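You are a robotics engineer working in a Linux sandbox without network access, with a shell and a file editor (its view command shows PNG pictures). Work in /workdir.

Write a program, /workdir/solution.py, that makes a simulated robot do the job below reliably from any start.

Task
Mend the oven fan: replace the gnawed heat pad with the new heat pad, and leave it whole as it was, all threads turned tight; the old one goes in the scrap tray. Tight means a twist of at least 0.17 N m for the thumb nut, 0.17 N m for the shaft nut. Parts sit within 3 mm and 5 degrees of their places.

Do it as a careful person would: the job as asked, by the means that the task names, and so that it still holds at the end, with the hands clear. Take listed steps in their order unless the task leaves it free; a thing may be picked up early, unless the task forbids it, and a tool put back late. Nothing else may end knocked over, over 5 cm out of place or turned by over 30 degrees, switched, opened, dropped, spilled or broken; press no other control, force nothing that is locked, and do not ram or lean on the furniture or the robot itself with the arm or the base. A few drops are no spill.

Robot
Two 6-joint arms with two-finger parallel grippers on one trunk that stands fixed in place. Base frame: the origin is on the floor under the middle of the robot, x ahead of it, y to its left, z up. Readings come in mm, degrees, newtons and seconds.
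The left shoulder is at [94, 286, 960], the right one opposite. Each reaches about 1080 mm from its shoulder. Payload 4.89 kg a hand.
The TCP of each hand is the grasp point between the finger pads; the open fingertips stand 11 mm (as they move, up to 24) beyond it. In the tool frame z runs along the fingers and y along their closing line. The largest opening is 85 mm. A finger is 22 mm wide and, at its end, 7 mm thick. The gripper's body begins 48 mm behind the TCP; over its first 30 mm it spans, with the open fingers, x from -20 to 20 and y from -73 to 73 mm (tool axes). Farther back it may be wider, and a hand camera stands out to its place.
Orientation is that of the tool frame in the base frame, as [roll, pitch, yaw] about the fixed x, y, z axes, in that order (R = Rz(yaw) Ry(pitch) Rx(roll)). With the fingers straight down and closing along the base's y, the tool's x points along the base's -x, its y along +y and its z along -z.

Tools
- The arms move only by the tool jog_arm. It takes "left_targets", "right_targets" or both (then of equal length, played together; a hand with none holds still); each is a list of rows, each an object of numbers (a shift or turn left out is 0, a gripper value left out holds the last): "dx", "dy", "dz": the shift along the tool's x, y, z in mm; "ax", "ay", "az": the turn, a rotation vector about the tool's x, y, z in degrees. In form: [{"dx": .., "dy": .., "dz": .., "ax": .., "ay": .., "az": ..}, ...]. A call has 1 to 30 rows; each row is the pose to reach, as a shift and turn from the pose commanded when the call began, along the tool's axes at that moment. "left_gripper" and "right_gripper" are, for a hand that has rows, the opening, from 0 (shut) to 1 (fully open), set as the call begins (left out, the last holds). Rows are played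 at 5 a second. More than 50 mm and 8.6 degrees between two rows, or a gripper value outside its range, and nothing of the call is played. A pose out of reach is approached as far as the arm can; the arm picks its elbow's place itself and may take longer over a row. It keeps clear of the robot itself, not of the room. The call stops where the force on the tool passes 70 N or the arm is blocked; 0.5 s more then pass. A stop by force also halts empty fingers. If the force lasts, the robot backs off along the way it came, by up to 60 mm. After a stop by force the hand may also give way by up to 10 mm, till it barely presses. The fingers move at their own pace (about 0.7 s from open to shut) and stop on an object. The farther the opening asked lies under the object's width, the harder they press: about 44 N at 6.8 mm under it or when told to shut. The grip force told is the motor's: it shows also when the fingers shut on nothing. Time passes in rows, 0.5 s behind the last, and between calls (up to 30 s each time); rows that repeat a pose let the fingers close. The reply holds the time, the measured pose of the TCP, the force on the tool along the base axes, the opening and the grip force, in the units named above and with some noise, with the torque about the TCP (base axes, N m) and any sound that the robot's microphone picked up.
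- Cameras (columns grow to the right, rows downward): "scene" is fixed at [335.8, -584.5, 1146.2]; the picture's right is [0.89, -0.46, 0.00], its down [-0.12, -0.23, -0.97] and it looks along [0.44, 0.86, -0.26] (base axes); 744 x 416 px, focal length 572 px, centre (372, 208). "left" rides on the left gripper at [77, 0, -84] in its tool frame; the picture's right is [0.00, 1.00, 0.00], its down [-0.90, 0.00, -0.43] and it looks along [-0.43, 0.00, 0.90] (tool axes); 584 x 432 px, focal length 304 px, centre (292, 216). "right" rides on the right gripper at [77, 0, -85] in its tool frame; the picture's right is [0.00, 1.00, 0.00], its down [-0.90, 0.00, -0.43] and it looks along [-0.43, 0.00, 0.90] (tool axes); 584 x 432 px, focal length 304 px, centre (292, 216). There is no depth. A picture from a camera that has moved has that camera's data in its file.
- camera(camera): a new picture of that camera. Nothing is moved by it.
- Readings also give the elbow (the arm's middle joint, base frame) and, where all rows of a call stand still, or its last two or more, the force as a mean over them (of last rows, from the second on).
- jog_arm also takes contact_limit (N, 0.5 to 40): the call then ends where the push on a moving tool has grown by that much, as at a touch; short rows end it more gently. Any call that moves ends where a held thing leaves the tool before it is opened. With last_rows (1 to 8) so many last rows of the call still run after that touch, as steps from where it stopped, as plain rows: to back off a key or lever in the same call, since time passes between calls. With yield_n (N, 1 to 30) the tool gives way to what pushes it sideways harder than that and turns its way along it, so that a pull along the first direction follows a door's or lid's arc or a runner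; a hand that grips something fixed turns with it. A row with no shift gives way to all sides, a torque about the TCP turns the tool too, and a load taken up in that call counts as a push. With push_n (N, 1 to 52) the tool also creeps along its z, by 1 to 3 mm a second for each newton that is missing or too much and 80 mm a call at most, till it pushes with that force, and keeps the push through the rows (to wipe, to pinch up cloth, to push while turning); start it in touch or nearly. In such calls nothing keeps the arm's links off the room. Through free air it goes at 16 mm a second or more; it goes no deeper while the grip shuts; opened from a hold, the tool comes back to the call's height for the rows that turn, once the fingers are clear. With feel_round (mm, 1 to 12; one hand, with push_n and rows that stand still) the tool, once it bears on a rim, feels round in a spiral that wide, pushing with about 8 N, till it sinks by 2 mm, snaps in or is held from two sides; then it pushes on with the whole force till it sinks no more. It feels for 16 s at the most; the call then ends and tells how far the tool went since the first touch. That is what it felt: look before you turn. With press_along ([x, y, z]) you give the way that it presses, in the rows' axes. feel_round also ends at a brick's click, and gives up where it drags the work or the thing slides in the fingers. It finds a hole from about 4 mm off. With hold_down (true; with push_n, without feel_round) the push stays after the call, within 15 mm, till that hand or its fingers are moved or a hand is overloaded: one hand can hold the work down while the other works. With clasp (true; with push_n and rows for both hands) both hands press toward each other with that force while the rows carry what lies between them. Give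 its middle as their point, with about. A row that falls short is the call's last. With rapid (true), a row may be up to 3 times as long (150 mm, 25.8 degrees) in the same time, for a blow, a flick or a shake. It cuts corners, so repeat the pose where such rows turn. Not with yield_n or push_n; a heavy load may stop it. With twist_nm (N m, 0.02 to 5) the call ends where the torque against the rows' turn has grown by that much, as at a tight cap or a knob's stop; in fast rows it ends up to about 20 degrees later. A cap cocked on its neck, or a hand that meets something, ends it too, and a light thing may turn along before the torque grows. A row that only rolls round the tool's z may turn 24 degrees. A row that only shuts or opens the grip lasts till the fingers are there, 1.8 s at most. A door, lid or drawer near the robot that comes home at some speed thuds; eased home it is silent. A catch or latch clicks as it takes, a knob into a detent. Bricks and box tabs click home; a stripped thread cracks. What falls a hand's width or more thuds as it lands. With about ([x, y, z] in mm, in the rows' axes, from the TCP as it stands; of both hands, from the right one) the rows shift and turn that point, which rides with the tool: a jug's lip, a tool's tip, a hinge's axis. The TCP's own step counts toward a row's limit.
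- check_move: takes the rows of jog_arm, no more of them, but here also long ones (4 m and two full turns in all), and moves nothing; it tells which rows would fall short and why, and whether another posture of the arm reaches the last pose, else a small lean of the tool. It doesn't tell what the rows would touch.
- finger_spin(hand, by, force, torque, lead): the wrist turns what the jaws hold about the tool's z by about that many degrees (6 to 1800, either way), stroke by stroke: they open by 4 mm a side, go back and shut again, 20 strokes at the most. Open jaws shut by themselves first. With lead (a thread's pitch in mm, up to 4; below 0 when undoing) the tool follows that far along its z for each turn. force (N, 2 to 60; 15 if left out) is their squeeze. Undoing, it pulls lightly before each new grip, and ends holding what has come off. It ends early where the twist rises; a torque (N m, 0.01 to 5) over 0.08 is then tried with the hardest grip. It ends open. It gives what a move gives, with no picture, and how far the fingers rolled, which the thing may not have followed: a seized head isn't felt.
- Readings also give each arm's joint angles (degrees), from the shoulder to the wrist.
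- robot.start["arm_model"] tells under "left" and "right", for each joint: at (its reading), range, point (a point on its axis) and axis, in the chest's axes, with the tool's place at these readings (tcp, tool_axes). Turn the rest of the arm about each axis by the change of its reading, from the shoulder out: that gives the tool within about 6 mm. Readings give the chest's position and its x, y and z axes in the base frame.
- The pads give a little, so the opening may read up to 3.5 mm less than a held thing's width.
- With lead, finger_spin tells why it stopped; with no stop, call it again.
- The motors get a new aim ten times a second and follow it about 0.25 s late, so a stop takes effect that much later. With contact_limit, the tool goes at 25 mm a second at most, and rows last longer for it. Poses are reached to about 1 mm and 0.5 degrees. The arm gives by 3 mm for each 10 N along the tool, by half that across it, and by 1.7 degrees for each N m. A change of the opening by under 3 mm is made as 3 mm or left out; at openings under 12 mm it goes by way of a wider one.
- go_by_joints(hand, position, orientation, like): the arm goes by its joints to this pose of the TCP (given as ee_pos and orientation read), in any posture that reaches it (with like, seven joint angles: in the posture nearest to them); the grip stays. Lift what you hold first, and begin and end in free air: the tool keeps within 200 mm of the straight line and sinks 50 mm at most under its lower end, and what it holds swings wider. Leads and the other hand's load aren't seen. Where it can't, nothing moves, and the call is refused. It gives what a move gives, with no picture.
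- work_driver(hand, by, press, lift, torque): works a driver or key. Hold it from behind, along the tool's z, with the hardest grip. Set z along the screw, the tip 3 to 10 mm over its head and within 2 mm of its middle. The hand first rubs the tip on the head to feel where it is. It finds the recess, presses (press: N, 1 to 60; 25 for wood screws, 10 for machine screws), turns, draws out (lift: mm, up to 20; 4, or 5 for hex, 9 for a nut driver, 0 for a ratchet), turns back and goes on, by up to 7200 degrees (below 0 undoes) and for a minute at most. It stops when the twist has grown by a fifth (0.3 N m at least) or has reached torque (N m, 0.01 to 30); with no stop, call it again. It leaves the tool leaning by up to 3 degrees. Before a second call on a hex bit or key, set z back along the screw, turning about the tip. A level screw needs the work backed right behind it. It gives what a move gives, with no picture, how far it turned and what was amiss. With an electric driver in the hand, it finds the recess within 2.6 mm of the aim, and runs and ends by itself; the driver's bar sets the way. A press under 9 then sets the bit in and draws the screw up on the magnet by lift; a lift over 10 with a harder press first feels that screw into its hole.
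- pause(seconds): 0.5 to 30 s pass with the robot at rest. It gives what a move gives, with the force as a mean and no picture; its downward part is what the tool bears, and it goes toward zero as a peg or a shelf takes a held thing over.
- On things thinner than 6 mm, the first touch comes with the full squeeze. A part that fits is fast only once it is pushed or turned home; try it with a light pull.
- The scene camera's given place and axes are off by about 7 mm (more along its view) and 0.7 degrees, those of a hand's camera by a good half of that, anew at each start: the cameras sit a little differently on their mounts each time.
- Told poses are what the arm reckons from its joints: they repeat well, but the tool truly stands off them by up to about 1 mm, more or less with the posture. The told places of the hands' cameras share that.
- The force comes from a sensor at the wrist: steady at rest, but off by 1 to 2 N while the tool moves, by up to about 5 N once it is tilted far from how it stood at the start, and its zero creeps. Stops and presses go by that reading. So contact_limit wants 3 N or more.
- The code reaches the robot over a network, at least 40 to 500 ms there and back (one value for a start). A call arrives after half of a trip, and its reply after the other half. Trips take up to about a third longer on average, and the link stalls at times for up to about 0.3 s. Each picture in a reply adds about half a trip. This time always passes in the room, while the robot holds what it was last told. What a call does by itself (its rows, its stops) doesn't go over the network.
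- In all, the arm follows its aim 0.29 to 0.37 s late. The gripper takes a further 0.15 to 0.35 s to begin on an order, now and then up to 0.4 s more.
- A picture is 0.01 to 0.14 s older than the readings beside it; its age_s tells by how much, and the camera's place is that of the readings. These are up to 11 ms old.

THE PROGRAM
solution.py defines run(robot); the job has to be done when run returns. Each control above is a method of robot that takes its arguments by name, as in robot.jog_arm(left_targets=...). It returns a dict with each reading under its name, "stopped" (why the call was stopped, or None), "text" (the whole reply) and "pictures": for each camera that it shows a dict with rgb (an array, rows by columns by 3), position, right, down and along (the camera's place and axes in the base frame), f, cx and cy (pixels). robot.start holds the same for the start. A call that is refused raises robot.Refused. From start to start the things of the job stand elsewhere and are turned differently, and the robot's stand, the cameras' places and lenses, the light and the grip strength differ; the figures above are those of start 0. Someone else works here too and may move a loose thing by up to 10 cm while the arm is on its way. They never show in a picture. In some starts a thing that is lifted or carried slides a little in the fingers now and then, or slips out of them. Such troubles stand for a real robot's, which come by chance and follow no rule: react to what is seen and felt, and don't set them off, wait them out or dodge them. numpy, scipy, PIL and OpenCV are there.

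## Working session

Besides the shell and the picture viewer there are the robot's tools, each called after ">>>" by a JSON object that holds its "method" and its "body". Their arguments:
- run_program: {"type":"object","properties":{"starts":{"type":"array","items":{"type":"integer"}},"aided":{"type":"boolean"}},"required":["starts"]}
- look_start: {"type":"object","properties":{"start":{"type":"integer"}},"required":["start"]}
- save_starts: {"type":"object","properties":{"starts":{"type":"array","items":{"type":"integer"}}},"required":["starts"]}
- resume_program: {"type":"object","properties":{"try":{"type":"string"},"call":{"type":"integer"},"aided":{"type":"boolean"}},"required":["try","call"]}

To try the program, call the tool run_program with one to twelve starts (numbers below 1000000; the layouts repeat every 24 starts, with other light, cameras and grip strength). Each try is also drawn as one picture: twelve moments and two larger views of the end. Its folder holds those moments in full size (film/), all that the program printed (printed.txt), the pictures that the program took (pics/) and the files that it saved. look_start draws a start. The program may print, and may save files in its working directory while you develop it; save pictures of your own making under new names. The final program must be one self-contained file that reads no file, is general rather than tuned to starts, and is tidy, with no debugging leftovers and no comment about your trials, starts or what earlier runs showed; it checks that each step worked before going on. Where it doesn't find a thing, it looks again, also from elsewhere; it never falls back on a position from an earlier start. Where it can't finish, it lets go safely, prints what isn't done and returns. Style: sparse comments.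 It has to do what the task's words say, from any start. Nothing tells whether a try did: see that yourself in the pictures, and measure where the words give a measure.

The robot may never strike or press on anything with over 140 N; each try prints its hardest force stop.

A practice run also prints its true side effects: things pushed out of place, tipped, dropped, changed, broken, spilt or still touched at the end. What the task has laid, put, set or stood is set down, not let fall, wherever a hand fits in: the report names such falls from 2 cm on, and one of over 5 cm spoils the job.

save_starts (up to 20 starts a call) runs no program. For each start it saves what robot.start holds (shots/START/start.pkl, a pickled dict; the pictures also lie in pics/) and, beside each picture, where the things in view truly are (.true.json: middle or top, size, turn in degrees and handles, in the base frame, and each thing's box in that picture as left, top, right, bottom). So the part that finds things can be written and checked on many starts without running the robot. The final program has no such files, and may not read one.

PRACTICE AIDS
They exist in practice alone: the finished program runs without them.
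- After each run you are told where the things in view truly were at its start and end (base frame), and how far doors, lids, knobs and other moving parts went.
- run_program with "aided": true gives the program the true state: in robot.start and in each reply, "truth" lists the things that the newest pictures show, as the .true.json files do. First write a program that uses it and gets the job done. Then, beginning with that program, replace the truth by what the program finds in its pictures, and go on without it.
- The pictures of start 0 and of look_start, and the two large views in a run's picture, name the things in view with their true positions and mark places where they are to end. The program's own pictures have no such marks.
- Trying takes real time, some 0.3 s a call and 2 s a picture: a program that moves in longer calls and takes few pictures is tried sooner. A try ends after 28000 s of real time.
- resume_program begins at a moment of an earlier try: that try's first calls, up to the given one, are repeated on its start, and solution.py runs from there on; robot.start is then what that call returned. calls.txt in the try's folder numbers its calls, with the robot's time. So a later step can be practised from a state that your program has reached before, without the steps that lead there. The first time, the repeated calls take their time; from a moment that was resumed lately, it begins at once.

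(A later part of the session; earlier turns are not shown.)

```bash
cd /workdir && cat src/c_vision.py; cat src/z_dev.py
```

```text
# Vision

CELL = 2.5
PLAN_CORNER, PLAN_SIZE = np.array([350.0, -800.0]), (380, 640)


def to_cells(points):
    return (np.asarray(points)[..., :2] - PLAN_CORNER) / CELL


def read(image, pixels):
    return cv2.remap(image, pixels.astype(np.float32), None, cv2.INTER_LINEAR)


def on_plan(plan, points):
    return read(plan, to_cells(points)[None])[0]


def depth_in(plan):
    """The distance to the border of the marked cells; negative outside them."""
    inside, outside = (cv2.distanceTransform(cells.astype(np.uint8), cv2.DIST_L2, 5) for cells in (plan, ~plan))
    return (inside - outside) * CELL


def tidied(plan, speck, hole):
    plan = cv2.morphologyEx(plan.astype(np.uint8), cv2.MORPH_OPEN, np.ones((speck, speck)))
    return cv2.morphologyEx(plan, cv2.MORPH_CLOSE, np.ones((hole, hole))) > 0


def fill(image, points, value, border):
    outline = cv2.convexHull(points.round().astype(np.int32))
    cv2.fillConvexPoly(image, outline, value)
    cv2.polylines(image, [outline], True, value, max(1, round(2 * border)))


def polygon(outline, margin=0.0):
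    """A square kernel that holds the outline, grown by a margin."""
    half = int((np.hypot(*outline.T).max() + 14) / CELL)
    kernel = np.zeros((2 * half + 1, 2 * half + 1), np.uint8)
    cv2.fillConvexPoly(kernel, np.round(outline / CELL + half).astype(np.int32), 1)
    return (cv2.distanceTransform(1 - kernel, cv2.DIST_L2, 3) * CELL <= margin).astype(np.float32)


def mean_over(plan, kernel):
    return cv2.filter2D(plan, -1, kernel / kernel.sum(), borderType=cv2.BORDER_CONSTANT)


def peaks(score, least, count=4):
    """The best places on a plan, as (cell, position)."""
    rows, columns = np.nonzero((score >= cv2.dilate(score, np.ones((13, 13)))) & (score > least))
    best = np.argsort(-score[rows, columns])[:count]
    return [((r, c), PLAN_CORNER + CELL * np.array([c, r])) for r, c in zip(rows[best], columns[best])]


class View:
    """A picture from a hand camera. The mount corrects the camera's told pose."""

    def __init__(self, picture, tool, width, mount):
        self.told = np.eye(4)
        self.told[:3] = np.array([picture[key] for key in ('right', 'down', 'along', 'position')]).T
        self.focal = picture['f']
        self.centre = np.array([picture['cx'], picture['cy']]) - 0.5
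        self.tool, self.width = tool, width
        self.image = cv2.GaussianBlur(picture['rgb'].astype(np.float32), (0, 0), 0.7)
        self.screens, self.masks = [], {}
        self.set_mount(mount)

    def set_mount(self, mount):
        self.camera = self.told @ mount
        self.clear = self.beside(finger_hulls(self.width), self.tool)

    def beside(self, hulls, pose):
        mask = np.ones(self.image.shape[:2], np.float32)
        for hull in hulls:
            fill(mask, self.project(apply(pose, hull)), 0, 2)
        return mask

    def cover(self, shape, pose):
        self.clear *= self.beside(shape.hulls, pose)

    def project(self, points):
        local = apply(inverse(self.camera), points)
        return local[..., :2] / np.maximum(local[..., 2:], 5.0) * self.focal + self.centre

    def shows(self, points):
        """Which points lie in the picture, behind neither the fingers nor a screen."""
        shown = read(self.clear, self.project(points)[None])[0] > 0.99
        for shape, pose in self.screens:
            local = inverse(pose)
            shown &= ~shape.hides(apply(local, points), apply(local, self.camera[:3, 3]))
        return shown

    @cached_property
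    def faint(self):
        """The slope of an edge that counts half, given this picture's contrast and sharpness."""
        slopes = np.sqrt(np.square(np.gradient(self.image, axis=(0, 1))).sum(0).mean(2))
        return np.clip(0.16 * np.percentile(slopes, 99), 2.8, 5.5)

    @cached_property
    def tones(self):
        logs = np.log(cv2.GaussianBlur(self.image, (0, 0), 1.0) + 4)
        tones = np.dstack([logs[..., 1] - logs[..., 0], logs[..., 1] - logs[..., 2], logs.mean(2)])
        lit = tones[self.image[..., 1] > min(45, np.median(self.image[..., 1]))]
        greenest = lit[lit[:, 0] > np.percentile(lit[:, 0], 92) - 0.04]
        return tones - np.median(greenest, 0)

    def coloured(self, colour, any_light=False):
        if (colour, any_light) not in self.masks:
            low, high = np.array(COLOURS[colour]) + any_light * np.array([(0, 0, -0.45), (0, 0.04, 0)])
            mask = ((self.tones > low) & (self.tones < high)).all(2).astype(np.float32)
            if any_light and colour in METALS:
                glare = (self.tones[..., 2] > 0.2) & (self.tones[..., 0] < -0.03) | (self.image[..., 1] > 240)
                mask = np.maximum(mask, glare * cv2.dilate(mask, np.ones((15, 15))))
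            self.masks[colour, any_light] = mask
        return self.masks[colour, any_light]

    def doubtful(self, part):
        """What may or may not be the part's metal: pure white on brass, and dark green on steel, which mirrors."""
        if part.colour == 'brass':
            return np.float32(self.image.min(2) > 235)
        return self.coloured('bench') * (self.tones[..., 2] < -0.28) * (part.colour in METALS)

    def cells_to_pixels(self, z):
        lens = np.array([[self.focal, 0, self.centre[0]], [0, self.focal, self.centre[1]], [0, 0, 1]])
        cells = np.array([[CELL, 0, PLAN_CORNER[0]], [0, CELL, PLAN_CORNER[1]], [0, 0, z], [0, 0, 1]])
        return lens @ inverse(self.camera)[:3] @ cells

    def plan(self, image, z):
        """An image laid out on the level plane at height z; zero where that isn't seen."""
        return cv2.warpPerspective(image * self.clear, self.cells_to_pixels(z), PLAN_SIZE,
                                   flags=cv2.INTER_LINEAR | cv2.WARP_INVERSE_MAP)

    def spot(self, part, floor):
        """Likely poses of a part that stands alone at the height of the floor."""
        outline, low, high = part.shape.prisms[0]
        own = self.coloured(part.colour)
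        ground = np.maximum(self.coloured('bench'), self.coloured('red'))
        inside, around = (self.plan(image, floor + (low + 2 * high) / 3) for image in (2 * own - 1, ground - 2 * own))
        yaws = np.arange(0, 180, 6) if part.is_slab else [0]
        scores = []
        for yaw in yaws:
            lying = outline @ frame(yaw=yaw)[:2, :2].T
            scores.append(2 * mean_over(inside, polygon(lying))
                          + mean_over(around, polygon(lying, 13) - polygon(lying, 5)))
        scores = np.array(scores)
        return [frame(*at, floor, yaws[scores[:, row, column].argmax()])
                for (row, column), at in peaks(scores.max(0), 1.1)]

    def evidence(self, part, inland, floor):
        """How much each pixel speaks for the part. Its colour counts less on known things and off the bench."""
        unscreened = np.prod([self.beside(shape.hulls, pose) for shape, pose in self.screens], axis=0)
        on_bench = cv2.warpPerspective(np.float32(inland > -20), self.cells_to_pixels(floor), self.clear.shape[::-1])
        bench = self.coloured('bench')
        own = cv2.morphologyEx(self.coloured(part.colour, True) * (1 - bench), cv2.MORPH_CLOSE, np.ones((5, 5)))
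        score = own * (0.25 + unscreened * (0.9 * on_bench - 0.15)) - (1 - own) * (0.5 * unscreened + bench)
        return cv2.GaussianBlur(score * self.clear * (1 - self.doubtful(part)), (0, 0), 1.2)

    def match_colour(self, part, pose):
        """Per visible point in the part: whether the picture has the part's colour there."""
        points = apply(pose, np.vstack([part.shape.rim * scale for scale in (0.85, 0.65, 0.45)]) + part.shape.middle)
        own = np.maximum(self.coloured(part.colour, True), self.doubtful(part) / 2)
        return read(own, self.project(points)[None])[0][self.shows(points)]

    def match_edges(self, shape, pose, blur):
        """Per visible edge point: its offset to a picture edge, a weight, and the offset's derivatives."""
        points, tangents = shape.edges(apply(inverse(pose), self.camera[:3, 3]))
        pixels = self.project(apply(pose, points))
        along = self.project(apply(pose, points + tangents)) - pixels
        points = apply(pose, points)
        keep = self.shows(points) & (norm(along, axis=1) > 0.1) & (abs(pixels - self.centre) < self.centre - 4).all(1)
        if not keep.any():
            return np.zeros(0), np.zeros(0), np.zeros((0, 12))
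        points, pixels, along = points[keep], pixels[keep], along[keep]
        along /= norm(along, axis=1)[:, None]
        across = np.c_[-along[:, 1], along[:, 0]]
        reach = np.ceil(2.5 * blur + 2)
        steps = np.arange(-reach, reach + 0.1, 0.5)
        lines = pixels[:, None] + steps[None, :, None] * across[:, None]
        profile = sum(read(self.image, lines + k * along[:, None]) for k in (-1, 0, 1)) / 3
        slope = np.sqrt(((profile[:, 2:] - profile[:, :-2]) ** 2).mean(2))
        slope *= read(self.clear, lines[:, 1:-1]) > 0.99
        before, here, after = slope[:, :-2], slope[:, 1:-1], slope[:, 2:]
        offsets = steps[2:-2] + 0.25 * (before - after) / np.minimum(before - 2 * here + after, -1e-6)
        strength = np.where((here >= before) & (here > after), here ** 2 / (here ** 2 + self.faint ** 2), 0)
        weights = strength * np.exp(-0.5 * (offsets / blur) ** 2)
        best = np.arange(len(points)), weights.argmax(1)
        local = apply(inverse(self.camera), points)
        push = np.c_[across, -(across * local[:, :2]).sum(1) / local[:, 2]] * self.focal / local[:, 2:]
        level = frame(*pose[:3, 3], yaw_of(pose))
        own = push @ self.camera[:3, :3].T @ level[:3, :3]
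        rates = np.c_[own, np.radians(np.cross(apply(inverse(level), points), own)),
                      -push, -np.radians(np.cross(local, push))]
        return np.clip(offsets[best], -reach, reach), weights[best], rates


def fit(views, shape, pose, slack=FLAT, reach=6.0, calibrate=False):
    """Move the shape onto the pictures' edges, as far as the slack allows.

    Returns its pose, the share of its edges that were found, and the cameras' mount.
    """
    slack = np.r_[slack, np.array([3, 3, 3, 0.4, 0.4, 0.4]) * calibrate]
    free = slack > 0
    mount = inverse(views[0].told) @ views[0].camera
    moved = np.r_[np.zeros(6), step_between(np.eye(4), mount)]
    for blur in np.r_[np.geomspace(reach, 0.8, 9), 0.8, 0.8]:
        matches = [view.match_edges(shape, pose, blur) for view in views]
        offsets, weights, rates = (np.concatenate(column) for column in zip(*matches))
        rates, stiffness = rates[:, free], (blur / slack[free]) ** 2
        step = np.zeros(12)
        step[free] = np.linalg.solve(rates.T * weights @ rates + np.diag(stiffness),
                                     rates.T @ (weights * offsets) - stiffness * moved[free])
        moved += step
        level = frame(*pose[:3, 3], yaw_of(pose))
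        pose = level @ twist(step[:6]) @ inverse(level) @ pose
        if calibrate:
            mount = mount @ twist(step[6:])
            for view in views:
                view.set_mount(mount)
    return pose, weights.sum() / max(len(weights), 40), mount


def colour_share(views, part, pose):
    matches = np.concatenate([view.match_colour(part, pose) for view in views])
    return matches.sum() / max(len(matches), 20)


def doubt(views, part, pose):
    """What speaks against a pose: that it is upside down, or that only one view shows it."""
    witnesses = sum(len(view.match_colour(part, pose)) > 40 for view in views)
    return 0.06 * (tilt_of(pose) > 120) + 0.1 * (witnesses < 2)


def best_of(views, shape, poses, blur=2.0):
    def support(pose):
        weights = np.concatenate([view.match_edges(shape, pose, blur)[1] for view in views])
        return weights.sum() / max(len(weights), 40)
    return max(poses, key=support)


def best_turn(views, shape, pose, period):
    return best_of(views, shape, [pose @ frame(yaw=yaw) for yaw in np.arange(-period / 2, period / 2, 3)])


def spot_rotor(view):
    """The pose of the impeller under its black nut, at whatever height, and how well it fits."""
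    light, black = view.coloured('light'), view.coloured('black')
    disc, nut = polygon(circle(60)), polygon(circle(9))
    guesses = []
    for z in range(700, 1001, 20):
        nuts = view.plan(black, z + 30)
        score = mean_over(view.plan(light, z), disc) * mean_over(nuts, nut) * (1 - mean_over(nuts, disc))
        score *= 0.25 + mean_over(view.plan(1 - light, z), polygon(circle(66), 12) - polygon(circle(66)))
        guesses += [(score[cell], frame(*at, z)) for cell, at in peaks(score, 0.08, 2)]
    found = []
    for _, pose in sorted(guesses, key=lambda guess: -guess[0])[:10]:
        pose = fit([view], ROTOR, pose, (30, 30, 30, 0, 0, 0), 8)[0]
        found.append(fit([view], ROTOR, best_turn([view], ROTOR, pose, 45), LEVEL, 4)[:2])
    return max(found, key=lambda result: result[1], default=(None, 0))


def hunt(views, part, centre, scene):
    """Poses near the centre, in any attitude, that cover much of the part's colour in all views."""
    images, random = [view.evidence(part, scene.inland, scene.bench) for view in views], np.random.default_rng(0)
    body = np.vstack([0.93 * part.shape.rim, 0.55 * part.shape.rim[::2]])
    faces = 1 / np.ptp(body, axis=0)
    block = np.moveaxis(np.mgrid[-200:201:5, -200:201:5, 5:150:5], 0, -1) + (*centre[:2, 3], scene.bench)
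    grid = block.reshape(-1, block.shape[2], 3)
    solid = scene.gaps(dots(grid.reshape(-1, 3)), part).reshape(block.shape[:3]) < -2

    def rating(middles, turns):
        points = middles[:, None] + body @ turns.transpose(0, 2, 1)
        score = -np.maximum(0, scene.bench - points[..., 2].min(1)) / 10
        score -= np.maximum(0, 20 - read(scene.inland, to_cells(points)).mean(1)) / 40
        score -= 2 * map_coordinates(solid, (points - grid[0, 0]).T / 5, order=0).mean(0)
        for view, image in zip(views, images):
            rays = middles - view.camera[:3, 3]
            area = abs(rays[:, None] @ turns)[:, 0] @ faces / norm(rays, axis=1) / norm(faces)
            score += area * read(image, view.project(points)).mean(1) / len(views)
        return score

    votes = np.mean([read(image, view.project(grid)) for view, image in zip(views, images)], axis=0)
    odds = np.maximum(votes * (read(scene.inland, to_cells(grid)) > 5), 0.01).ravel().astype(float) ** 5
    middles = random.choice(grid.reshape(-1, 3), 800, p=odds / odds.sum())
    turns = Rotation.from_quat(random.normal(size=(800, 4))).as_matrix()
    scores = rating(middles, turns)
    for spread in np.geomspace(25, 1.5, 140):
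        steps = random.normal(0, spread, (len(scores), 6)) * (random.random((len(scores), 6)) < 0.5)
        moves = middles + 0.5 * steps[:, :3], Rotation.from_rotvec(steps[:, 3:], degrees=True).as_matrix() @ turns
        tried = rating(*moves)
        better = tried > scores
        middles[better], turns[better], scores[better] = moves[0][better], moves[1][better], tried[better]
        keep = np.argsort(-scores)[:int(0.99 * len(scores))]
        middles, turns, scores = middles[keep], turns[keep], scores[keep]
    poses = [np.vstack([np.c_[turn, middle - turn @ part.shape.middle], [0, 0, 0, 1]])
             for middle, turn in zip(middles, turns)]
    return distinct(poses, part.shape, 7, 2 if part.is_nut else 6)


def distinct(poses, shape, margin, most=99):
    """The first poses whose outlines lie that far apart."""
    kept = []
    for pose in poses:
        outline = apply(pose, shape.rim + shape.middle)
        if all(norm(outline[:, None] - other, axis=2).min(1).mean() > margin for _, other in kept):
            kept.append((pose, outline))
    return [pose for pose, _ in kept[:most]]


def hollowness(views, pose):
    """How much darker than its surround the middle of a nut's underside looks."""
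    contrasts = [0.0]
    for view in views:
        eye = apply(inverse(pose), view.camera[:3, 3])
        rings = [apply(pose, at_height(circle(radius), 0.5)) for radius in (1.5, 7.5)]
        if eye[2] < -0.25 * norm(eye) and view.shows(np.vstack(rings)).all():
            middle, surround = (np.median(read(view.image, view.project(ring)[None])) for ring in rings)
            contrasts.append(1 - (middle + 1) / (surround + 1))
    return max(contrasts)


# ---- development wrapper ----
import pickle, traceback, time
_LOG = open('log.txt', 'w')
_SHOTS = []
_S = dict(t=0, truth=[], n=0, depth=0)
np.set_printoptions(suppress=True, precision=2, linewidth=220)
def _log(*a):
    print(f"{_S['t']:7.1f} #{_S['n']:<4d}" + '  ' * _S['depth'], *a, file=_LOG, flush=True)
def _fmt(x):
    if isinstance(x, Part): return x.name + (f'{x.offset:+.0f}' if x.offset else '')
    if isinstance(x, np.ndarray) and x.shape == (4, 4): return f"<{x[0,3]:.1f} {x[1,3]:.1f} {x[2,3]:.1f} y{yaw_of(x):.1f} t{tilt_of(x):.1f}>"
    if isinstance(x, (float, np.floating)): return f'{x:.2f}'
    if isinstance(x, (tuple, list)): return '(' + ' '.join(_fmt(y) for y in x[:8]) + ')'
    if isinstance(x, Grasp): return f'{_fmt(x.tool)} w{x.width:.0f}/{x.opening:.0f}'
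    if isinstance(x, View): return f'view{getattr(x, "no", "")}'
    return str(x)
_NAMES = {'new pad': 'new heat pad', 'gnawed pad': 'gnawed heat pad', 'impeller': 'fan impeller'}
def _true(part):
    return ' '.join(f"T{t['centre']} y{t['yaw']} t{t.get('tilt')} z{t.get('foot_top_z')}" for t in _S['truth'] or [] if t['name'] == _NAMES.get(part.name, part.name) and 'centre' in t)
def _wrap(cls, name, pre=False, post=None):
    f = getattr(cls, name)
    def g(self, *a, **k):
        if pre: _log(name, *map(_fmt, a))
        _S['depth'] += 1
        try: r = f(self, *a, **k)
        except Exception as e:
            _S['depth'] -= 1; _log(name, 'RAISED', repr(e)); raise
        _S['depth'] -= 1
        if post: _log(name, *map(_fmt, a), '->', _fmt(r), post(self, *a))
        return r
    setattr(cls, name, g)
for _n in 'drag_clear pry_up remove refit pick park scrap lay_in_tray set_down slip_over unscrew screw_down tighten search survey measure_studs withdraw release'.split():
    _wrap(Job, _n, True)
_hold = lambda s: step_between(frame(pitch=180), inverse(s.grasp.tool))
_acc = Scene.accept
def _acc2(self, part, found, least):
    r = _acc(self, part, found, least)
    rs = sorted(found, key=lambda x: -x[0]); _S['rs'] = ' '.join([f'{x[0]:.2f}' for x in rs[:1]] + [f'alt {x[0]:.2f}/t{tilt_of(x[1]):.0f}' for x in rs if x[0] > 0.3 and abs(x[1] - rs[0][1])[:3, 2:].max() > 0.9 and (abs(x[1] - rs[0][1])[:3, 3].max() > 6 or abs(x[1] - rs[0][1])[:3, 2].max() > 0.5)][:1])
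    return r
Scene.accept = _acc2
_wrap(Scene, 'locate', post=lambda s, v, p, *a: _fmt(p.pose) + ' ' + _S['rs'] + ' ' + _true(p))
_wrap(Scene, 'identify', post=lambda s, v, p, *a: _fmt(p.pose) + ' ' + _S['rs'] + ' ' + _true(p))
_wrap(Job, 'seat_error', post=lambda s, p: _true(p))
_wrap(Job, 'check_hold', post=lambda s: f"{_hold(s)} {_fmt(s.load_at(s.arm.tool))} {_true(s.held)}")
_wrap(Job, 'take', post=lambda s, p, *a: f"{_hold(s)} w{s.arm.width} {_true(p)}")
_wrap(Job, 'choose_spot', post=lambda *a: '')
_wrap(Job, 'choose_grasp', post=lambda s, p, *a: '')
_wrap(Job, 'calibrate', post=lambda s, *a: f"fan {_fmt(s.scene.fan)} blades {s.scene.blades:.2f} mount {step_between(np.eye(4), s.arm.mount)}")
_wrap(Job, 'measure_studs', post=lambda s: f"fan {_fmt(s.scene.fan)} blades {s.scene.blades:.2f}")
_wrap(Job, 'lifts_freely', post=lambda s: '')
_wrap(Job, 'tighten', post=lambda s, n: f'felt {n.felt}')
_route = Job.route
def _route2(self, goal, width):
    r = _route(self, goal, width)
    if self.held: _log('carry', f'{max(self.held.shape.lowest(self.load_at(p)) for p in r) - self.scene.bench:.0f} high', len(r), 'rows, swing', round(self.arm.swing(r[0])), round(self.arm.swing(r[-1])))
    return r
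Job.route = _route2
_CALLS = open('moves.txt', 'w')
class _Robot:
    def __init__(self, robot):
        self._r = robot; self.start = robot.start; self.Refused = robot.Refused
    def __getattr__(self, name):
        def call(**k):
            _S['n'] += 1
            r = getattr(self._r, name)(**k)
            _S['t'] = r.get('t', _S['t'])
            if name == 'camera': _S['truth'] = r.get('truth'); _S['pic'] = r['pictures'][k['camera']]
            elif 't' in r:
                h = 'left' if 'left_targets' in k or k.get('hand') == 'left' else 'right'
                extra = ' | '.join(l[:200] for l in r['text'].split('\n') if l and not l.startswith(('t:', 'left_', 'right_', 'chest', 'left joints', 'right joints', 'stops so far', 'hardest press')))
                rows = k.get(h + '_targets', [])
                print(f"{_S['t']:7.1f} #{_S['n']} {name} n={len(rows)}", np.array(list(rows[-1].values())) if rows else '', {a: b for a, b in k.items() if 'targets' not in a},
                      *[r[h + '_' + x] for x in ('ee_pos', 'orientation', 'ft_force', 'moment', 'width')], extra, file=_CALLS, flush=True)
                if extra and not ('contact_limit' in k and 'changed by as much' in extra and '|' not in extra): _log('   >>', extra[:150], r[h + '_ee_pos'], r[h + '_ft_force'], r[h + '_moment'], r[h + '_width'])
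            return r
        return call
_look = Arm.look
def _look2(self):
    v = _look(self); v.no = len(_SHOTS)
    pic = dict(_S['pic']); pic['rgb'] = cv2.imencode('.jpg', pic['rgb'], [cv2.IMWRITE_JPEG_QUALITY, 96, cv2.IMWRITE_JPEG_SAMPLING_FACTOR, cv2.IMWRITE_JPEG_SAMPLING_FACTOR_444])[1]
    j = _S.get('job')
    _SHOTS.append(dict(tag=f"#{_S['n']}", pic=pic, p=self.tool[:3, 3], R=self.tool[:3, :3], w=self.width, truth=_S['truth'], mount=self.mount,
                       fan=j.scene.fan, held=j.held and j.scene.parts.index(j.held), hold=j.grasp and inverse(j.grasp.tool), poses=[p.pose for p in j.scene.parts]))
    return v
Arm.look = _look2
_init = Job.__init__
def _init2(self, robot):
    _init(self, robot); _S['job'] = self
Job.__init__ = _init2
_run = run
def run(robot):
    t0 = time.process_time()
    try: _run(_Robot(robot))
    except Exception as e:
        _log('CRASH', traceback.format_exc()); print('CRASH', repr(e)[:200])
    finally:
        _log('cpu', round(time.process_time() - t0))
        pickle.dump(_SHOTS, open('shots.pkl', 'wb'))
        if _S.get('job'): cv2.imwrite('free.png', _S['job'].scene.bare.astype('uint8') * 155 + _S['job'].scene.top.astype('uint8') * 100)
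```

>>> {"method": "run_program", "body": {"starts": [111,112,113,114,115,116,117,118,119,120,121,122]}}

```text
start 111: the program ran to its end; ended at 1101 s after 495 calls; force stops 0; side effects: none; picture: runs/041_start111/film.png
truly, at the start (base frame, mm): new heat pad middle [726.0, 141.0, 746.0], turned -128.0 degrees; clamp plate middle [818.0, 247.0, 831.0], turned -90.0 degrees; fan impeller middle [818.0, 247.0, 859.0], turned -90.0 degrees; thumb nut middle [818.0, 299.0, 833.0], turned -90.0 degrees; thumb nut middle [818.0, 195.0, 833.0], turned -90.0 degrees; shaft nut middle [818.0, 247.0, 877.0], turned -90.0 degrees; gnawed heat pad middle [818.0, 247.0, 816.0], turned -90.0 degrees; scrap tray top [917.0, -23.0, 744.0], turned -58.0 degrees
truly, at the end (base frame, mm): new heat pad middle [819.0, 247.0, 816.0], turned -90.0 degrees; clamp plate middle [818.0, 246.0, 831.0], turned -90.0 degrees; fan impeller middle [818.0, 246.0, 859.0], turned -90.0 degrees; thumb nut middle [818.0, 195.0, 833.0], turned 120.0 degrees; shaft nut middle [818.0, 247.0, 877.0], turned 108.0 degrees; gnawed heat pad middle [912.0, -18.0, 750.0], turned -57.0 degrees
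Trying again: the thumb nut slipped out of the fingers.
The thumb nut is tight at 0.37 N m.
The thumb nut is tight at 0.40 N m.
The shaft nut is tight at 0.39 N m.
The heat pad is replaced and the fan is whole again.

start 112: the program ran to its end; ended at 1037 s after 473 calls; force stops 0; side effects: none; picture: runs/041_start112/film.png
truly, at the start (base frame, mm): new heat pad middle [703.0, 316.0, 746.0], turned 88.0 degrees; clamp plate middle [818.0, 347.0, 831.0], turned -90.0 degrees; fan impeller middle [818.0, 347.0, 859.0], turned -90.0 degrees; thumb nut middle [818.0, 399.0, 833.0], turned -90.0 degrees; thumb nut middle [818.0, 295.0, 833.0], turned -90.0 degrees; shaft nut middle [818.0, 347.0, 877.0], turned -90.0 degrees; gnawed heat pad middle [818.0, 347.0, 816.0], turned -90.0 degrees; scrap tray top [750.0, 67.0, 744.0], turned 142.0 degrees
truly, at the end (base frame, mm): new heat pad middle [818.0, 347.0, 816.0], turned 90.0 degrees; clamp plate middle [818.0, 347.0, 831.0], turned -90.0 degrees; fan impeller middle [819.0, 347.0, 859.0], turned -90.0 degrees; thumb nut middle [818.0, 295.0, 833.0], turned 85.0 degrees; shaft nut middle [818.0, 347.0, 877.0], turned 131.0 degrees; gnawed heat pad middle [750.0, 68.0, 750.0], turned 142.0 degrees; scrap tray top [750.0, 67.0, 744.0], turned 142.0 degrees; scrap tray middle [750.0, 67.0, 752.0], turned 142.0 degrees
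The thumb nut is tight at 0.30 N m.
The thumb nut is tight at 0.31 N m.
The shaft nut is tight at 0.31 N m.
The heat pad is replaced and the fan is whole again.

start 113: the program ran to its end; ended at 1057 s after 461 calls; force stops 0; side effects: none; picture: runs/041_start113/film.png
truly, at the start (base frame, mm): new heat pad middle [712.0, 283.0, 746.0], turned 135.0 degrees; clamp plate middle [818.0, 347.0, 831.0], turned -90.0 degrees; fan impeller middle [818.0, 347.0, 859.0], turned -90.0 degrees; thumb nut middle [818.0, 295.0, 833.0], turned -90.0 degrees; shaft nut middle [818.0, 347.0, 877.0], turned -90.0 degrees; gnawed heat pad middle [818.0, 347.0, 816.0], turned -90.0 degrees; scrap tray top [748.0, 69.0, 744.0], turned -88.0 degrees
truly, at the end (base frame, mm): new heat pad middle [818.0, 347.0, 816.0], turned 90.0 degrees; clamp plate middle [819.0, 347.0, 831.0], turned -90.0 degrees; fan impeller middle [818.0, 347.0, 859.0], turned -90.0 degrees; thumb nut middle [818.0, 295.0, 833.0], turned 155.0 degrees; shaft nut middle [818.0, 347.0, 877.0], turned 126.0 degrees; gnawed heat pad middle [748.0, 69.0, 750.0], turned -88.0 degrees; scrap tray top [748.0, 69.0, 744.0], turned -88.0 degrees; scrap tray middle [748.0, 69.0, 752.0], turned -88.0 degrees
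The thumb nut is tight at 0.29 N m.
The thumb nut is tight at 0.35 N m.
The shaft nut is tight at 0.35 N m.
The heat pad is replaced and the fan is whole again.

start 114: the program ran to its end; ended at 1491 s after 595 calls; force stops 0; side effects: none; picture: runs/041_start114/film.png
truly, at the start (base frame, mm): new heat pad middle [756.0, 77.0, 746.0], turned -109.0 degrees; clamp plate middle [868.0, 247.0, 831.0], turned -90.0 degrees; fan impeller middle [868.0, 247.0, 859.0], turned -90.0 degrees; thumb nut middle [868.0, 299.0, 833.0], turned -90.0 degrees; thumb nut middle [868.0, 195.0, 833.0], turned -90.0 degrees; shaft nut middle [868.0, 247.0, 877.0], turned -90.0 degrees; gnawed heat pad middle [868.0, 247.0, 816.0], turned -90.0 degrees; scrap tray top [931.0, -8.0, 744.0], turned -64.0 degrees
truly, at the end (base frame, mm): new heat pad middle [868.0, 247.0, 816.0], turned -90.0 degrees; clamp plate middle [868.0, 247.0, 831.0], turned -90.0 degrees; fan impeller middle [868.0, 247.0, 859.0], turned -90.0 degrees; thumb nut middle [868.0, 195.0, 833.0], turned 132.0 degrees; shaft nut middle [868.0, 247.0, 877.0], turned 110.0 degrees; gnawed heat pad middle [924.0, -1.0, 750.0], turned -65.0 degrees
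Trying again: the thumb nut slipped out of the fingers.
The thumb nut is tight at 0.30 N m.
The thumb nut is tight at 0.37 N m.
Trying again: the impeller slipped out of the fingers.
The shaft nut is tight at 0.28 N m.
The heat pad is replaced and the fan is whole again.

start 115: the program ran to its end; ended at 1001 s after 457 calls; force stops 0; side effects: none; picture: runs/041_start115/film.png
truly, at the start (base frame, mm): new heat pad middle [796.0, 186.0, 746.0], turned 44.0 degrees; clamp plate middle [918.0, 347.0, 831.0], turned -90.0 degrees; fan impeller middle [918.0, 347.0, 859.0], turned -90.0 degrees; thumb nut middle [918.0, 399.0, 833.0], turned -90.0 degrees; thumb nut middle [918.0, 295.0, 833.0], turned -90.0 degrees; shaft nut middle [918.0, 347.0, 877.0], turned -90.0 degrees; gnawed heat pad middle [918.0, 347.0, 816.0], turned -90.0 degrees; scrap tray top [992.0, 116.0, 744.0], turned -65.0 degrees
truly, at the end (base frame, mm): new heat pad middle [918.0, 346.0, 816.0], turned 90.0 degrees; clamp plate middle [918.0, 347.0, 831.0], turned -90.0 degrees; fan impeller middle [918.0, 347.0, 859.0], turned -90.0 degrees; thumb nut middle [918.0, 295.0, 833.0], turned 134.0 degrees; shaft nut middle [918.0, 347.0, 877.0], turned 127.0 degrees; gnawed heat pad middle [976.0, 120.0, 750.0], turned -66.0 degrees; scrap tray middle [989.0, 115.0, 752.0], turned -65.0 degrees
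The thumb nut is tight at 0.29 N m.
The thumb nut is tight at 0.31 N m.
The shaft nut is tight at 0.30 N m.
The heat pad is replaced and the fan is whole again.

start 116: the program ran to its end; ended at 1008 s after 461 calls; force stops 0; side effects: none; picture: runs/041_start116/film.png
truly, at the start (base frame, mm): new heat pad middle [697.0, 168.0, 746.0], turned 64.0 degrees; clamp plate middle [818.0, 247.0, 831.0], turned -90.0 degrees; fan impeller middle [818.0, 247.0, 859.0], turned -90.0 degrees; thumb nut middle [818.0, 195.0, 833.0], turned -90.0 degrees; shaft nut middle [818.0, 247.0, 877.0], turned -90.0 degrees; gnawed heat pad middle [818.0, 247.0, 816.0], turned -90.0 degrees; scrap tray top [888.0, -19.0, 744.0], turned -97.0 degrees
truly, at the end (base frame, mm): new heat pad middle [818.0, 247.0, 816.0], turned 90.0 degrees; clamp plate middle [818.0, 246.0, 831.0], turned -90.0 degrees; fan impeller middle [818.0, 247.0, 859.0], turned -90.0 degrees; thumb nut middle [818.0, 195.0, 833.0], turned 135.0 degrees; shaft nut middle [818.0, 247.0, 877.0], turned 108.0 degrees; gnawed heat pad middle [888.0, -13.0, 750.0], turned -96.0 degrees; scrap tray top [888.0, -19.0, 744.0], turned -97.0 degrees
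The thumb nut is tight at 0.32 N m.
The thumb nut is tight at 0.30 N m.
The shaft nut is tight at 0.33 N m.
The heat pad is replaced and the fan is whole again.

start 117: the program ran to its end; ended at 1056 s after 465 calls; force stops 0; side effects: none; picture: runs/041_start117/film.png
truly, at the start (base frame, mm): new heat pad middle [723.0, 145.0, 746.0], turned -164.0 degrees; clamp plate middle [818.0, 347.0, 831.0], turned -90.0 degrees; fan impeller middle [818.0, 347.0, 859.0], turned -90.0 degrees; thumb nut middle [818.0, 399.0, 833.0], turned -90.0 degrees; thumb nut middle [818.0, 295.0, 833.0], turned -90.0 degrees; shaft nut middle [818.0, 347.0, 877.0], turned -90.0 degrees; gnawed heat pad middle [818.0, 347.0, 816.0], turned -90.0 degrees; scrap tray top [899.0, 122.0, 744.0], turned -75.0 degrees
truly, at the end (base frame, mm): new heat pad middle [818.0, 347.0, 816.0], turned -90.0 degrees; clamp plate middle [819.0, 347.0, 831.0], turned -90.0 degrees; fan impeller middle [819.0, 346.0, 859.0], turned -90.0 degrees; thumb nut middle [818.0, 295.0, 833.0], turned 149.0 degrees; shaft nut middle [818.0, 347.0, 877.0], turned 98.0 degrees; gnawed heat pad middle [897.0, 124.0, 750.0], turned -74.0 degrees; scrap tray top [899.0, 122.0, 744.0], turned -75.0 degrees; scrap tray middle [899.0, 122.0, 752.0], turned -75.0 degrees
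The thumb nut is tight at 0.29 N m.
The thumb nut is tight at 0.33 N m.
The shaft nut is tight at 0.31 N m.
The heat pad is replaced and the fan is whole again.

start 118: the program ran to its end; ended at 1186 s after 492 calls; force stops 0; side effects: none; picture: runs/041_start118/film.png
truly, at the start (base frame, mm): new heat pad middle [725.0, 19.0, 746.0], turned 101.0 degrees; clamp plate middle [818.0, 297.0, 831.0], turned -90.0 degrees; fan impeller middle [818.0, 297.0, 859.0], turned -90.0 degrees; thumb nut middle [818.0, 349.0, 833.0], turned -90.0 degrees; thumb nut middle [818.0, 245.0, 833.0], turned -90.0 degrees; shaft nut middle [818.0, 297.0, 877.0], turned -90.0 degrees; gnawed heat pad middle [818.0, 297.0, 816.0], turned -90.0 degrees; scrap tray top [906.0, 80.0, 744.0], turned -94.0 degrees
truly, at the end (base frame, mm): new heat pad middle [819.0, 296.0, 816.0], turned 90.0 degrees; clamp plate middle [818.0, 298.0, 831.0], turned -90.0 degrees; fan impeller middle [818.0, 297.0, 859.0], turned -90.0 degrees; thumb nut middle [818.0, 245.0, 833.0], turned 70.0 degrees; shaft nut middle [818.0, 297.0, 877.0], turned 109.0 degrees; gnawed heat pad middle [904.0, 80.0, 750.0], turned -94.0 degrees; scrap tray top [906.0, 80.0, 744.0], turned -94.0 degrees
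Trying again: the gnawed pad slipped out of the fingers.
The thumb nut is tight at 0.32 N m.
The thumb nut is tight at 0.29 N m.
The shaft nut is tight at 0.31 N m.
The heat pad is replaced and the fan is whole again.

start 119: the program ran to its end; ended at 1016 s after 474 calls; force stops 0; side effects: none; picture: runs/041_start119/film.png
truly, at the start (base frame, mm): new heat pad middle [763.0, 271.0, 746.0], turned 139.0 degrees; clamp plate middle [868.0, 297.0, 831.0], turned -90.0 degrees; fan impeller middle [868.0, 297.0, 859.0], turned -90.0 degrees; thumb nut middle [868.0, 349.0, 833.0], turned -90.0 degrees; thumb nut middle [868.0, 245.0, 833.0], turned -90.0 degrees; shaft nut middle [868.0, 297.0, 877.0], turned -90.0 degrees; gnawed heat pad middle [868.0, 297.0, 816.0], turned -90.0 degrees; scrap tray top [823.0, 41.0, 744.0], turned -34.0 degrees; scrap tray middle [823.0, 41.0, 752.0], turned -34.0 degrees
truly, at the end (base frame, mm): new heat pad middle [869.0, 296.0, 816.0], turned 90.0 degrees; clamp plate middle [868.0, 298.0, 831.0], turned -90.0 degrees; fan impeller middle [868.0, 297.0, 859.0], turned -90.0 degrees; thumb nut middle [868.0, 245.0, 833.0], turned 106.0 degrees; shaft nut middle [868.0, 297.0, 877.0], turned 119.0 degrees; gnawed heat pad middle [822.0, 42.0, 750.0], turned 146.0 degrees; scrap tray top [823.0, 41.0, 744.0], turned -34.0 degrees; scrap tray middle [823.0, 41.0, 752.0], turned -34.0 degrees
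The thumb nut is tight at 0.33 N m.
The thumb nut is tight at 0.34 N m.
The shaft nut is tight at 0.42 N m.
The heat pad is replaced and the fan is whole again.

start 120: the program ran to its end; ended at 981 s after 464 calls; force stops 0; side effects: none; picture: runs/041_start120/film.png
truly, at the start (base frame, mm): new heat pad middle [715.0, 146.0, 746.0], turned 67.0 degrees; clamp plate middle [818.0, 247.0, 831.0], turned -90.0 degrees; fan impeller middle [818.0, 247.0, 859.0], turned -90.0 degrees; thumb nut middle [818.0, 299.0, 833.0], turned -90.0 degrees; thumb nut middle [818.0, 195.0, 833.0], turned -90.0 degrees; shaft nut middle [818.0, 247.0, 877.0], turned -90.0 degrees; gnawed heat pad middle [818.0, 247.0, 816.0], turned -90.0 degrees; scrap tray top [827.0, -40.0, 744.0], turned -90.0 degrees; scrap tray middle [827.0, -40.0, 752.0], turned -90.0 degrees
truly, at the end (base frame, mm): new heat pad middle [818.0, 247.0, 816.0], turned 90.0 degrees; clamp plate middle [819.0, 247.0, 831.0], turned -90.0 degrees; fan impeller middle [818.0, 247.0, 859.0], turned -90.0 degrees; thumb nut middle [818.0, 195.0, 833.0], turned 135.0 degrees; shaft nut middle [818.0, 247.0, 877.0], turned 125.0 degrees; gnawed heat pad middle [825.0, -42.0, 750.0], turned -91.0 degrees
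The thumb nut is tight at 0.37 N m.
The thumb nut is tight at 0.28 N m.
The shaft nut is tight at 0.31 N m.
The heat pad is replaced and the fan is whole again.

start 121: the program ran to its end; ended at 983 s after 463 calls; force stops 0; side effects: none; picture: runs/041_start121/film.png
truly, at the start (base frame, mm): new heat pad middle [725.0, 221.0, 746.0], turned 113.0 degrees; clamp plate middle [818.0, 297.0, 831.0], turned -90.0 degrees; fan impeller middle [818.0, 297.0, 859.0], turned -90.0 degrees; thumb nut middle [818.0, 245.0, 833.0], turned -90.0 degrees; shaft nut middle [818.0, 297.0, 877.0], turned -90.0 degrees; gnawed heat pad middle [818.0, 297.0, 816.0], turned -90.0 degrees; scrap tray top [780.0, 16.0, 744.0], turned -67.0 degrees; scrap tray middle [780.0, 16.0, 752.0], turned -67.0 degrees
truly, at the end (base frame, mm): new heat pad middle [819.0, 297.0, 816.0], turned 90.0 degrees; clamp plate middle [818.0, 297.0, 831.0], turned -90.0 degrees; fan impeller middle [818.0, 296.0, 859.0], turned -90.0 degrees; thumb nut middle [818.0, 245.0, 833.0], turned 155.0 degrees; shaft nut middle [818.0, 297.0, 877.0], turned 120.0 degrees; gnawed heat pad middle [779.0, 18.0, 750.0], turned -67.0 degrees; scrap tray top [780.0, 16.0, 744.0], turned -67.0 degrees; scrap tray middle [780.0, 16.0, 752.0], turned -67.0 degrees
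The thumb nut is tight at 0.28 N m.
The thumb nut is tight at 0.32 N m.
The shaft nut is tight at 0.32 N m.
The heat pad is replaced and the fan is whole again.

start 122: the program ran to its end; ended at 1120 s after 460 calls; force stops 0; side effects: none; picture: runs/041_start122/film.png
truly, at the start (base frame, mm): new heat pad middle [739.0, 176.0, 746.0], turned 160.0 degrees; clamp plate middle [818.0, 297.0, 831.0], turned -90.0 degrees; fan impeller middle [818.0, 297.0, 859.0], turned -90.0 degrees; thumb nut middle [818.0, 349.0, 833.0], turned -90.0 degrees; thumb nut middle [818.0, 245.0, 833.0], turned -90.0 degrees; shaft nut middle [818.0, 297.0, 877.0], turned -90.0 degrees; gnawed heat pad middle [818.0, 297.0, 816.0], turned -90.0 degrees; scrap tray top [917.0, 48.0, 744.0], turned -97.0 degrees
truly, at the end (base frame, mm): new heat pad middle [818.0, 296.0, 816.0], turned 90.0 degrees; clamp plate middle [818.0, 298.0, 831.0], turned -90.0 degrees; fan impeller middle [819.0, 297.0, 859.0], turned -90.0 degrees; thumb nut middle [818.0, 245.0, 833.0], turned 164.0 degrees; shaft nut middle [818.0, 297.0, 877.0], turned 102.0 degrees; gnawed heat pad middle [915.0, 59.0, 750.0], turned -97.0 degrees
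The thumb nut is tight at 0.29 N m.
The thumb nut is tight at 0.34 N m.
The shaft nut is tight at 0.41 N m.
The heat pad is replaced and the fan is whole again.
```

```bash
cd /workdir && cp solution.py final_v2.py && cat endpics.py && python endpics.py 041 -1 && ls runs/041_start111 runs/041_start111/film; ls runs/041_start111/pics | tail -5
```

```text
import sys,glob,cv2,numpy as np
ims=[]
for run in sorted(glob.glob(f'/workdir/runs/{sys.argv[1]}_*')):
    p=sorted(glob.glob(run+'/pics/*.png')+glob.glob(run+'/pics/*.jpg'),key=lambda f:int(f.split('/')[-1].split('_')[0]))[int(sys.argv[2])]
    im=cv2.imread(p); im=cv2.resize(im,None,fx=.8,fy=.8); cv2.putText(im,run.split('_')[-1],(5,18),0,.6,(0,255,255),2); ims.append(im)
while len(ims)%4: ims.append(ims[0]*0)
cv2.imwrite('/workdir/m.png',np.vstack([np.hstack(ims[i:i+4]) for i in range(0,len(ims),4)]))
runs/041_start111:
calls.txt
film
film.png
pics
printed.txt
solution.py

runs/041_start111/film:
00_0s.png
01_40s.png
02_86s.png
03_126s.png
04_183s.png
05_260s.png
06_328s.png
07_460s.png
08_646s.png
09_801s.png
10_942s.png
11_1101s.png
491_left.png
494_left.json
494_left.png
547_left.json
547_left.png
```

View /workdir/m.png

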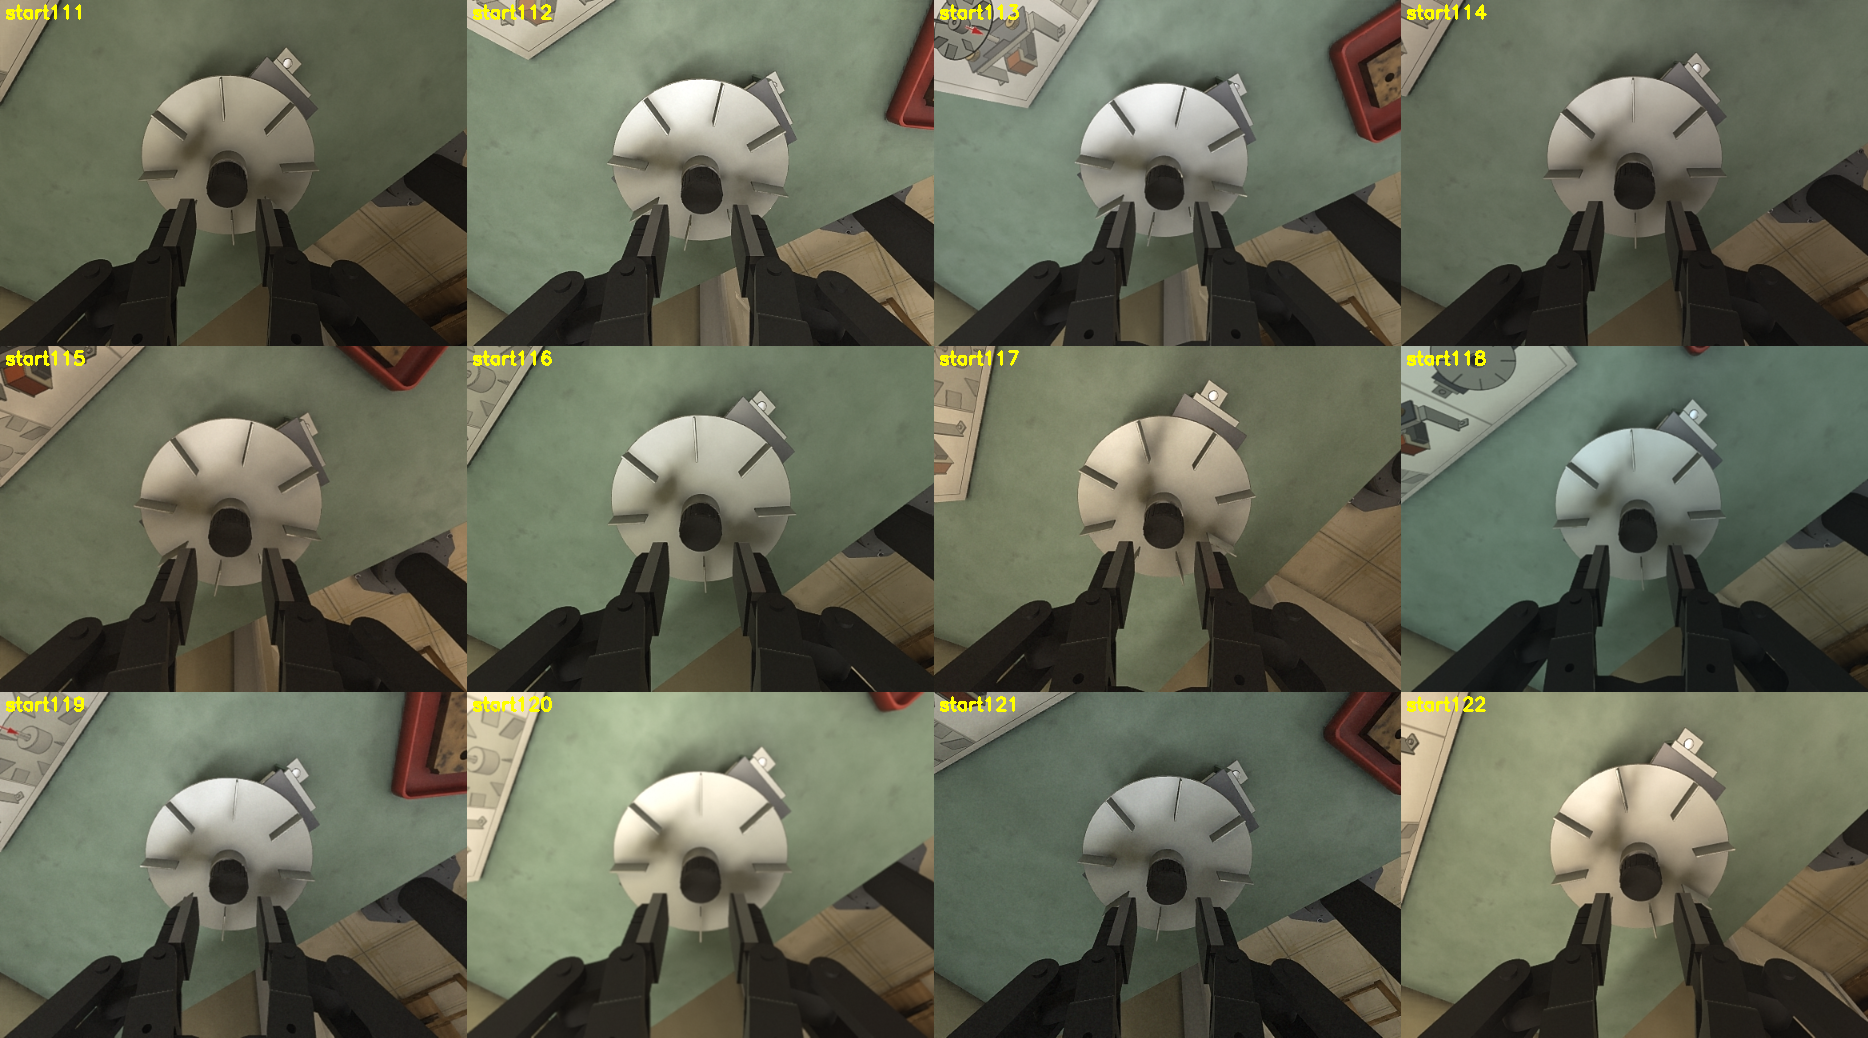

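View /workdir/runs/041_start114/film.png

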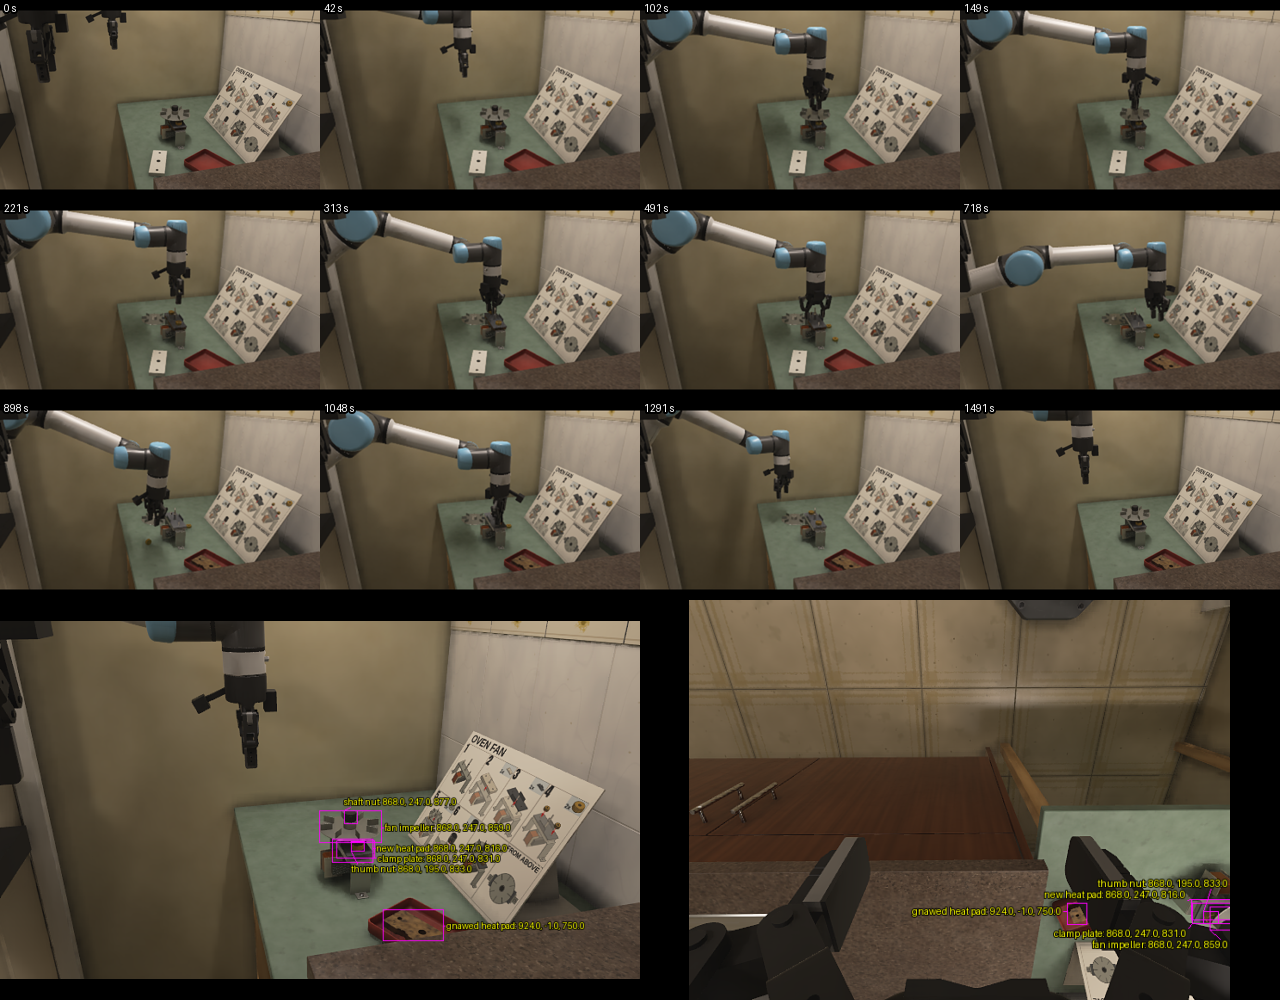

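```bash
cd /workdir && cat > nutpics.py <<'EOF'
import sys,glob,cv2,numpy as np
ims=[]
for run in sorted(glob.glob(f'/workdir/runs/{sys.argv[1]}_*')):
    ps=sorted(glob.glob(run+'/pics/*.png'),key=lambda f:int(f.split('/')[-1].split('_')[0]))
    n=[int(f.split('/')[-1].split('_')[0]) for f in ps]
    big=[i+1 for i in range(len(n)-1) if n[i+1]-n[i]>28]
    im=cv2.imread(ps[big[-2]]); im=cv2.resize(im,None,fx=.8,fy=.8); cv2.putText(im,run.split('_')[-1]+f' {len(big)}',(5,18),0,.6,(0,255,255),2); ims.append(im)
while len(ims)%4: ims.append(ims[0]*0)
cv2.imwrite('/workdir/m.png',np.vstack([np.hstack(ims[i:i+4]) for i in range(0,len(ims),4)]))
EOF
python nutpics.py 041
```

```text
(no output)
```

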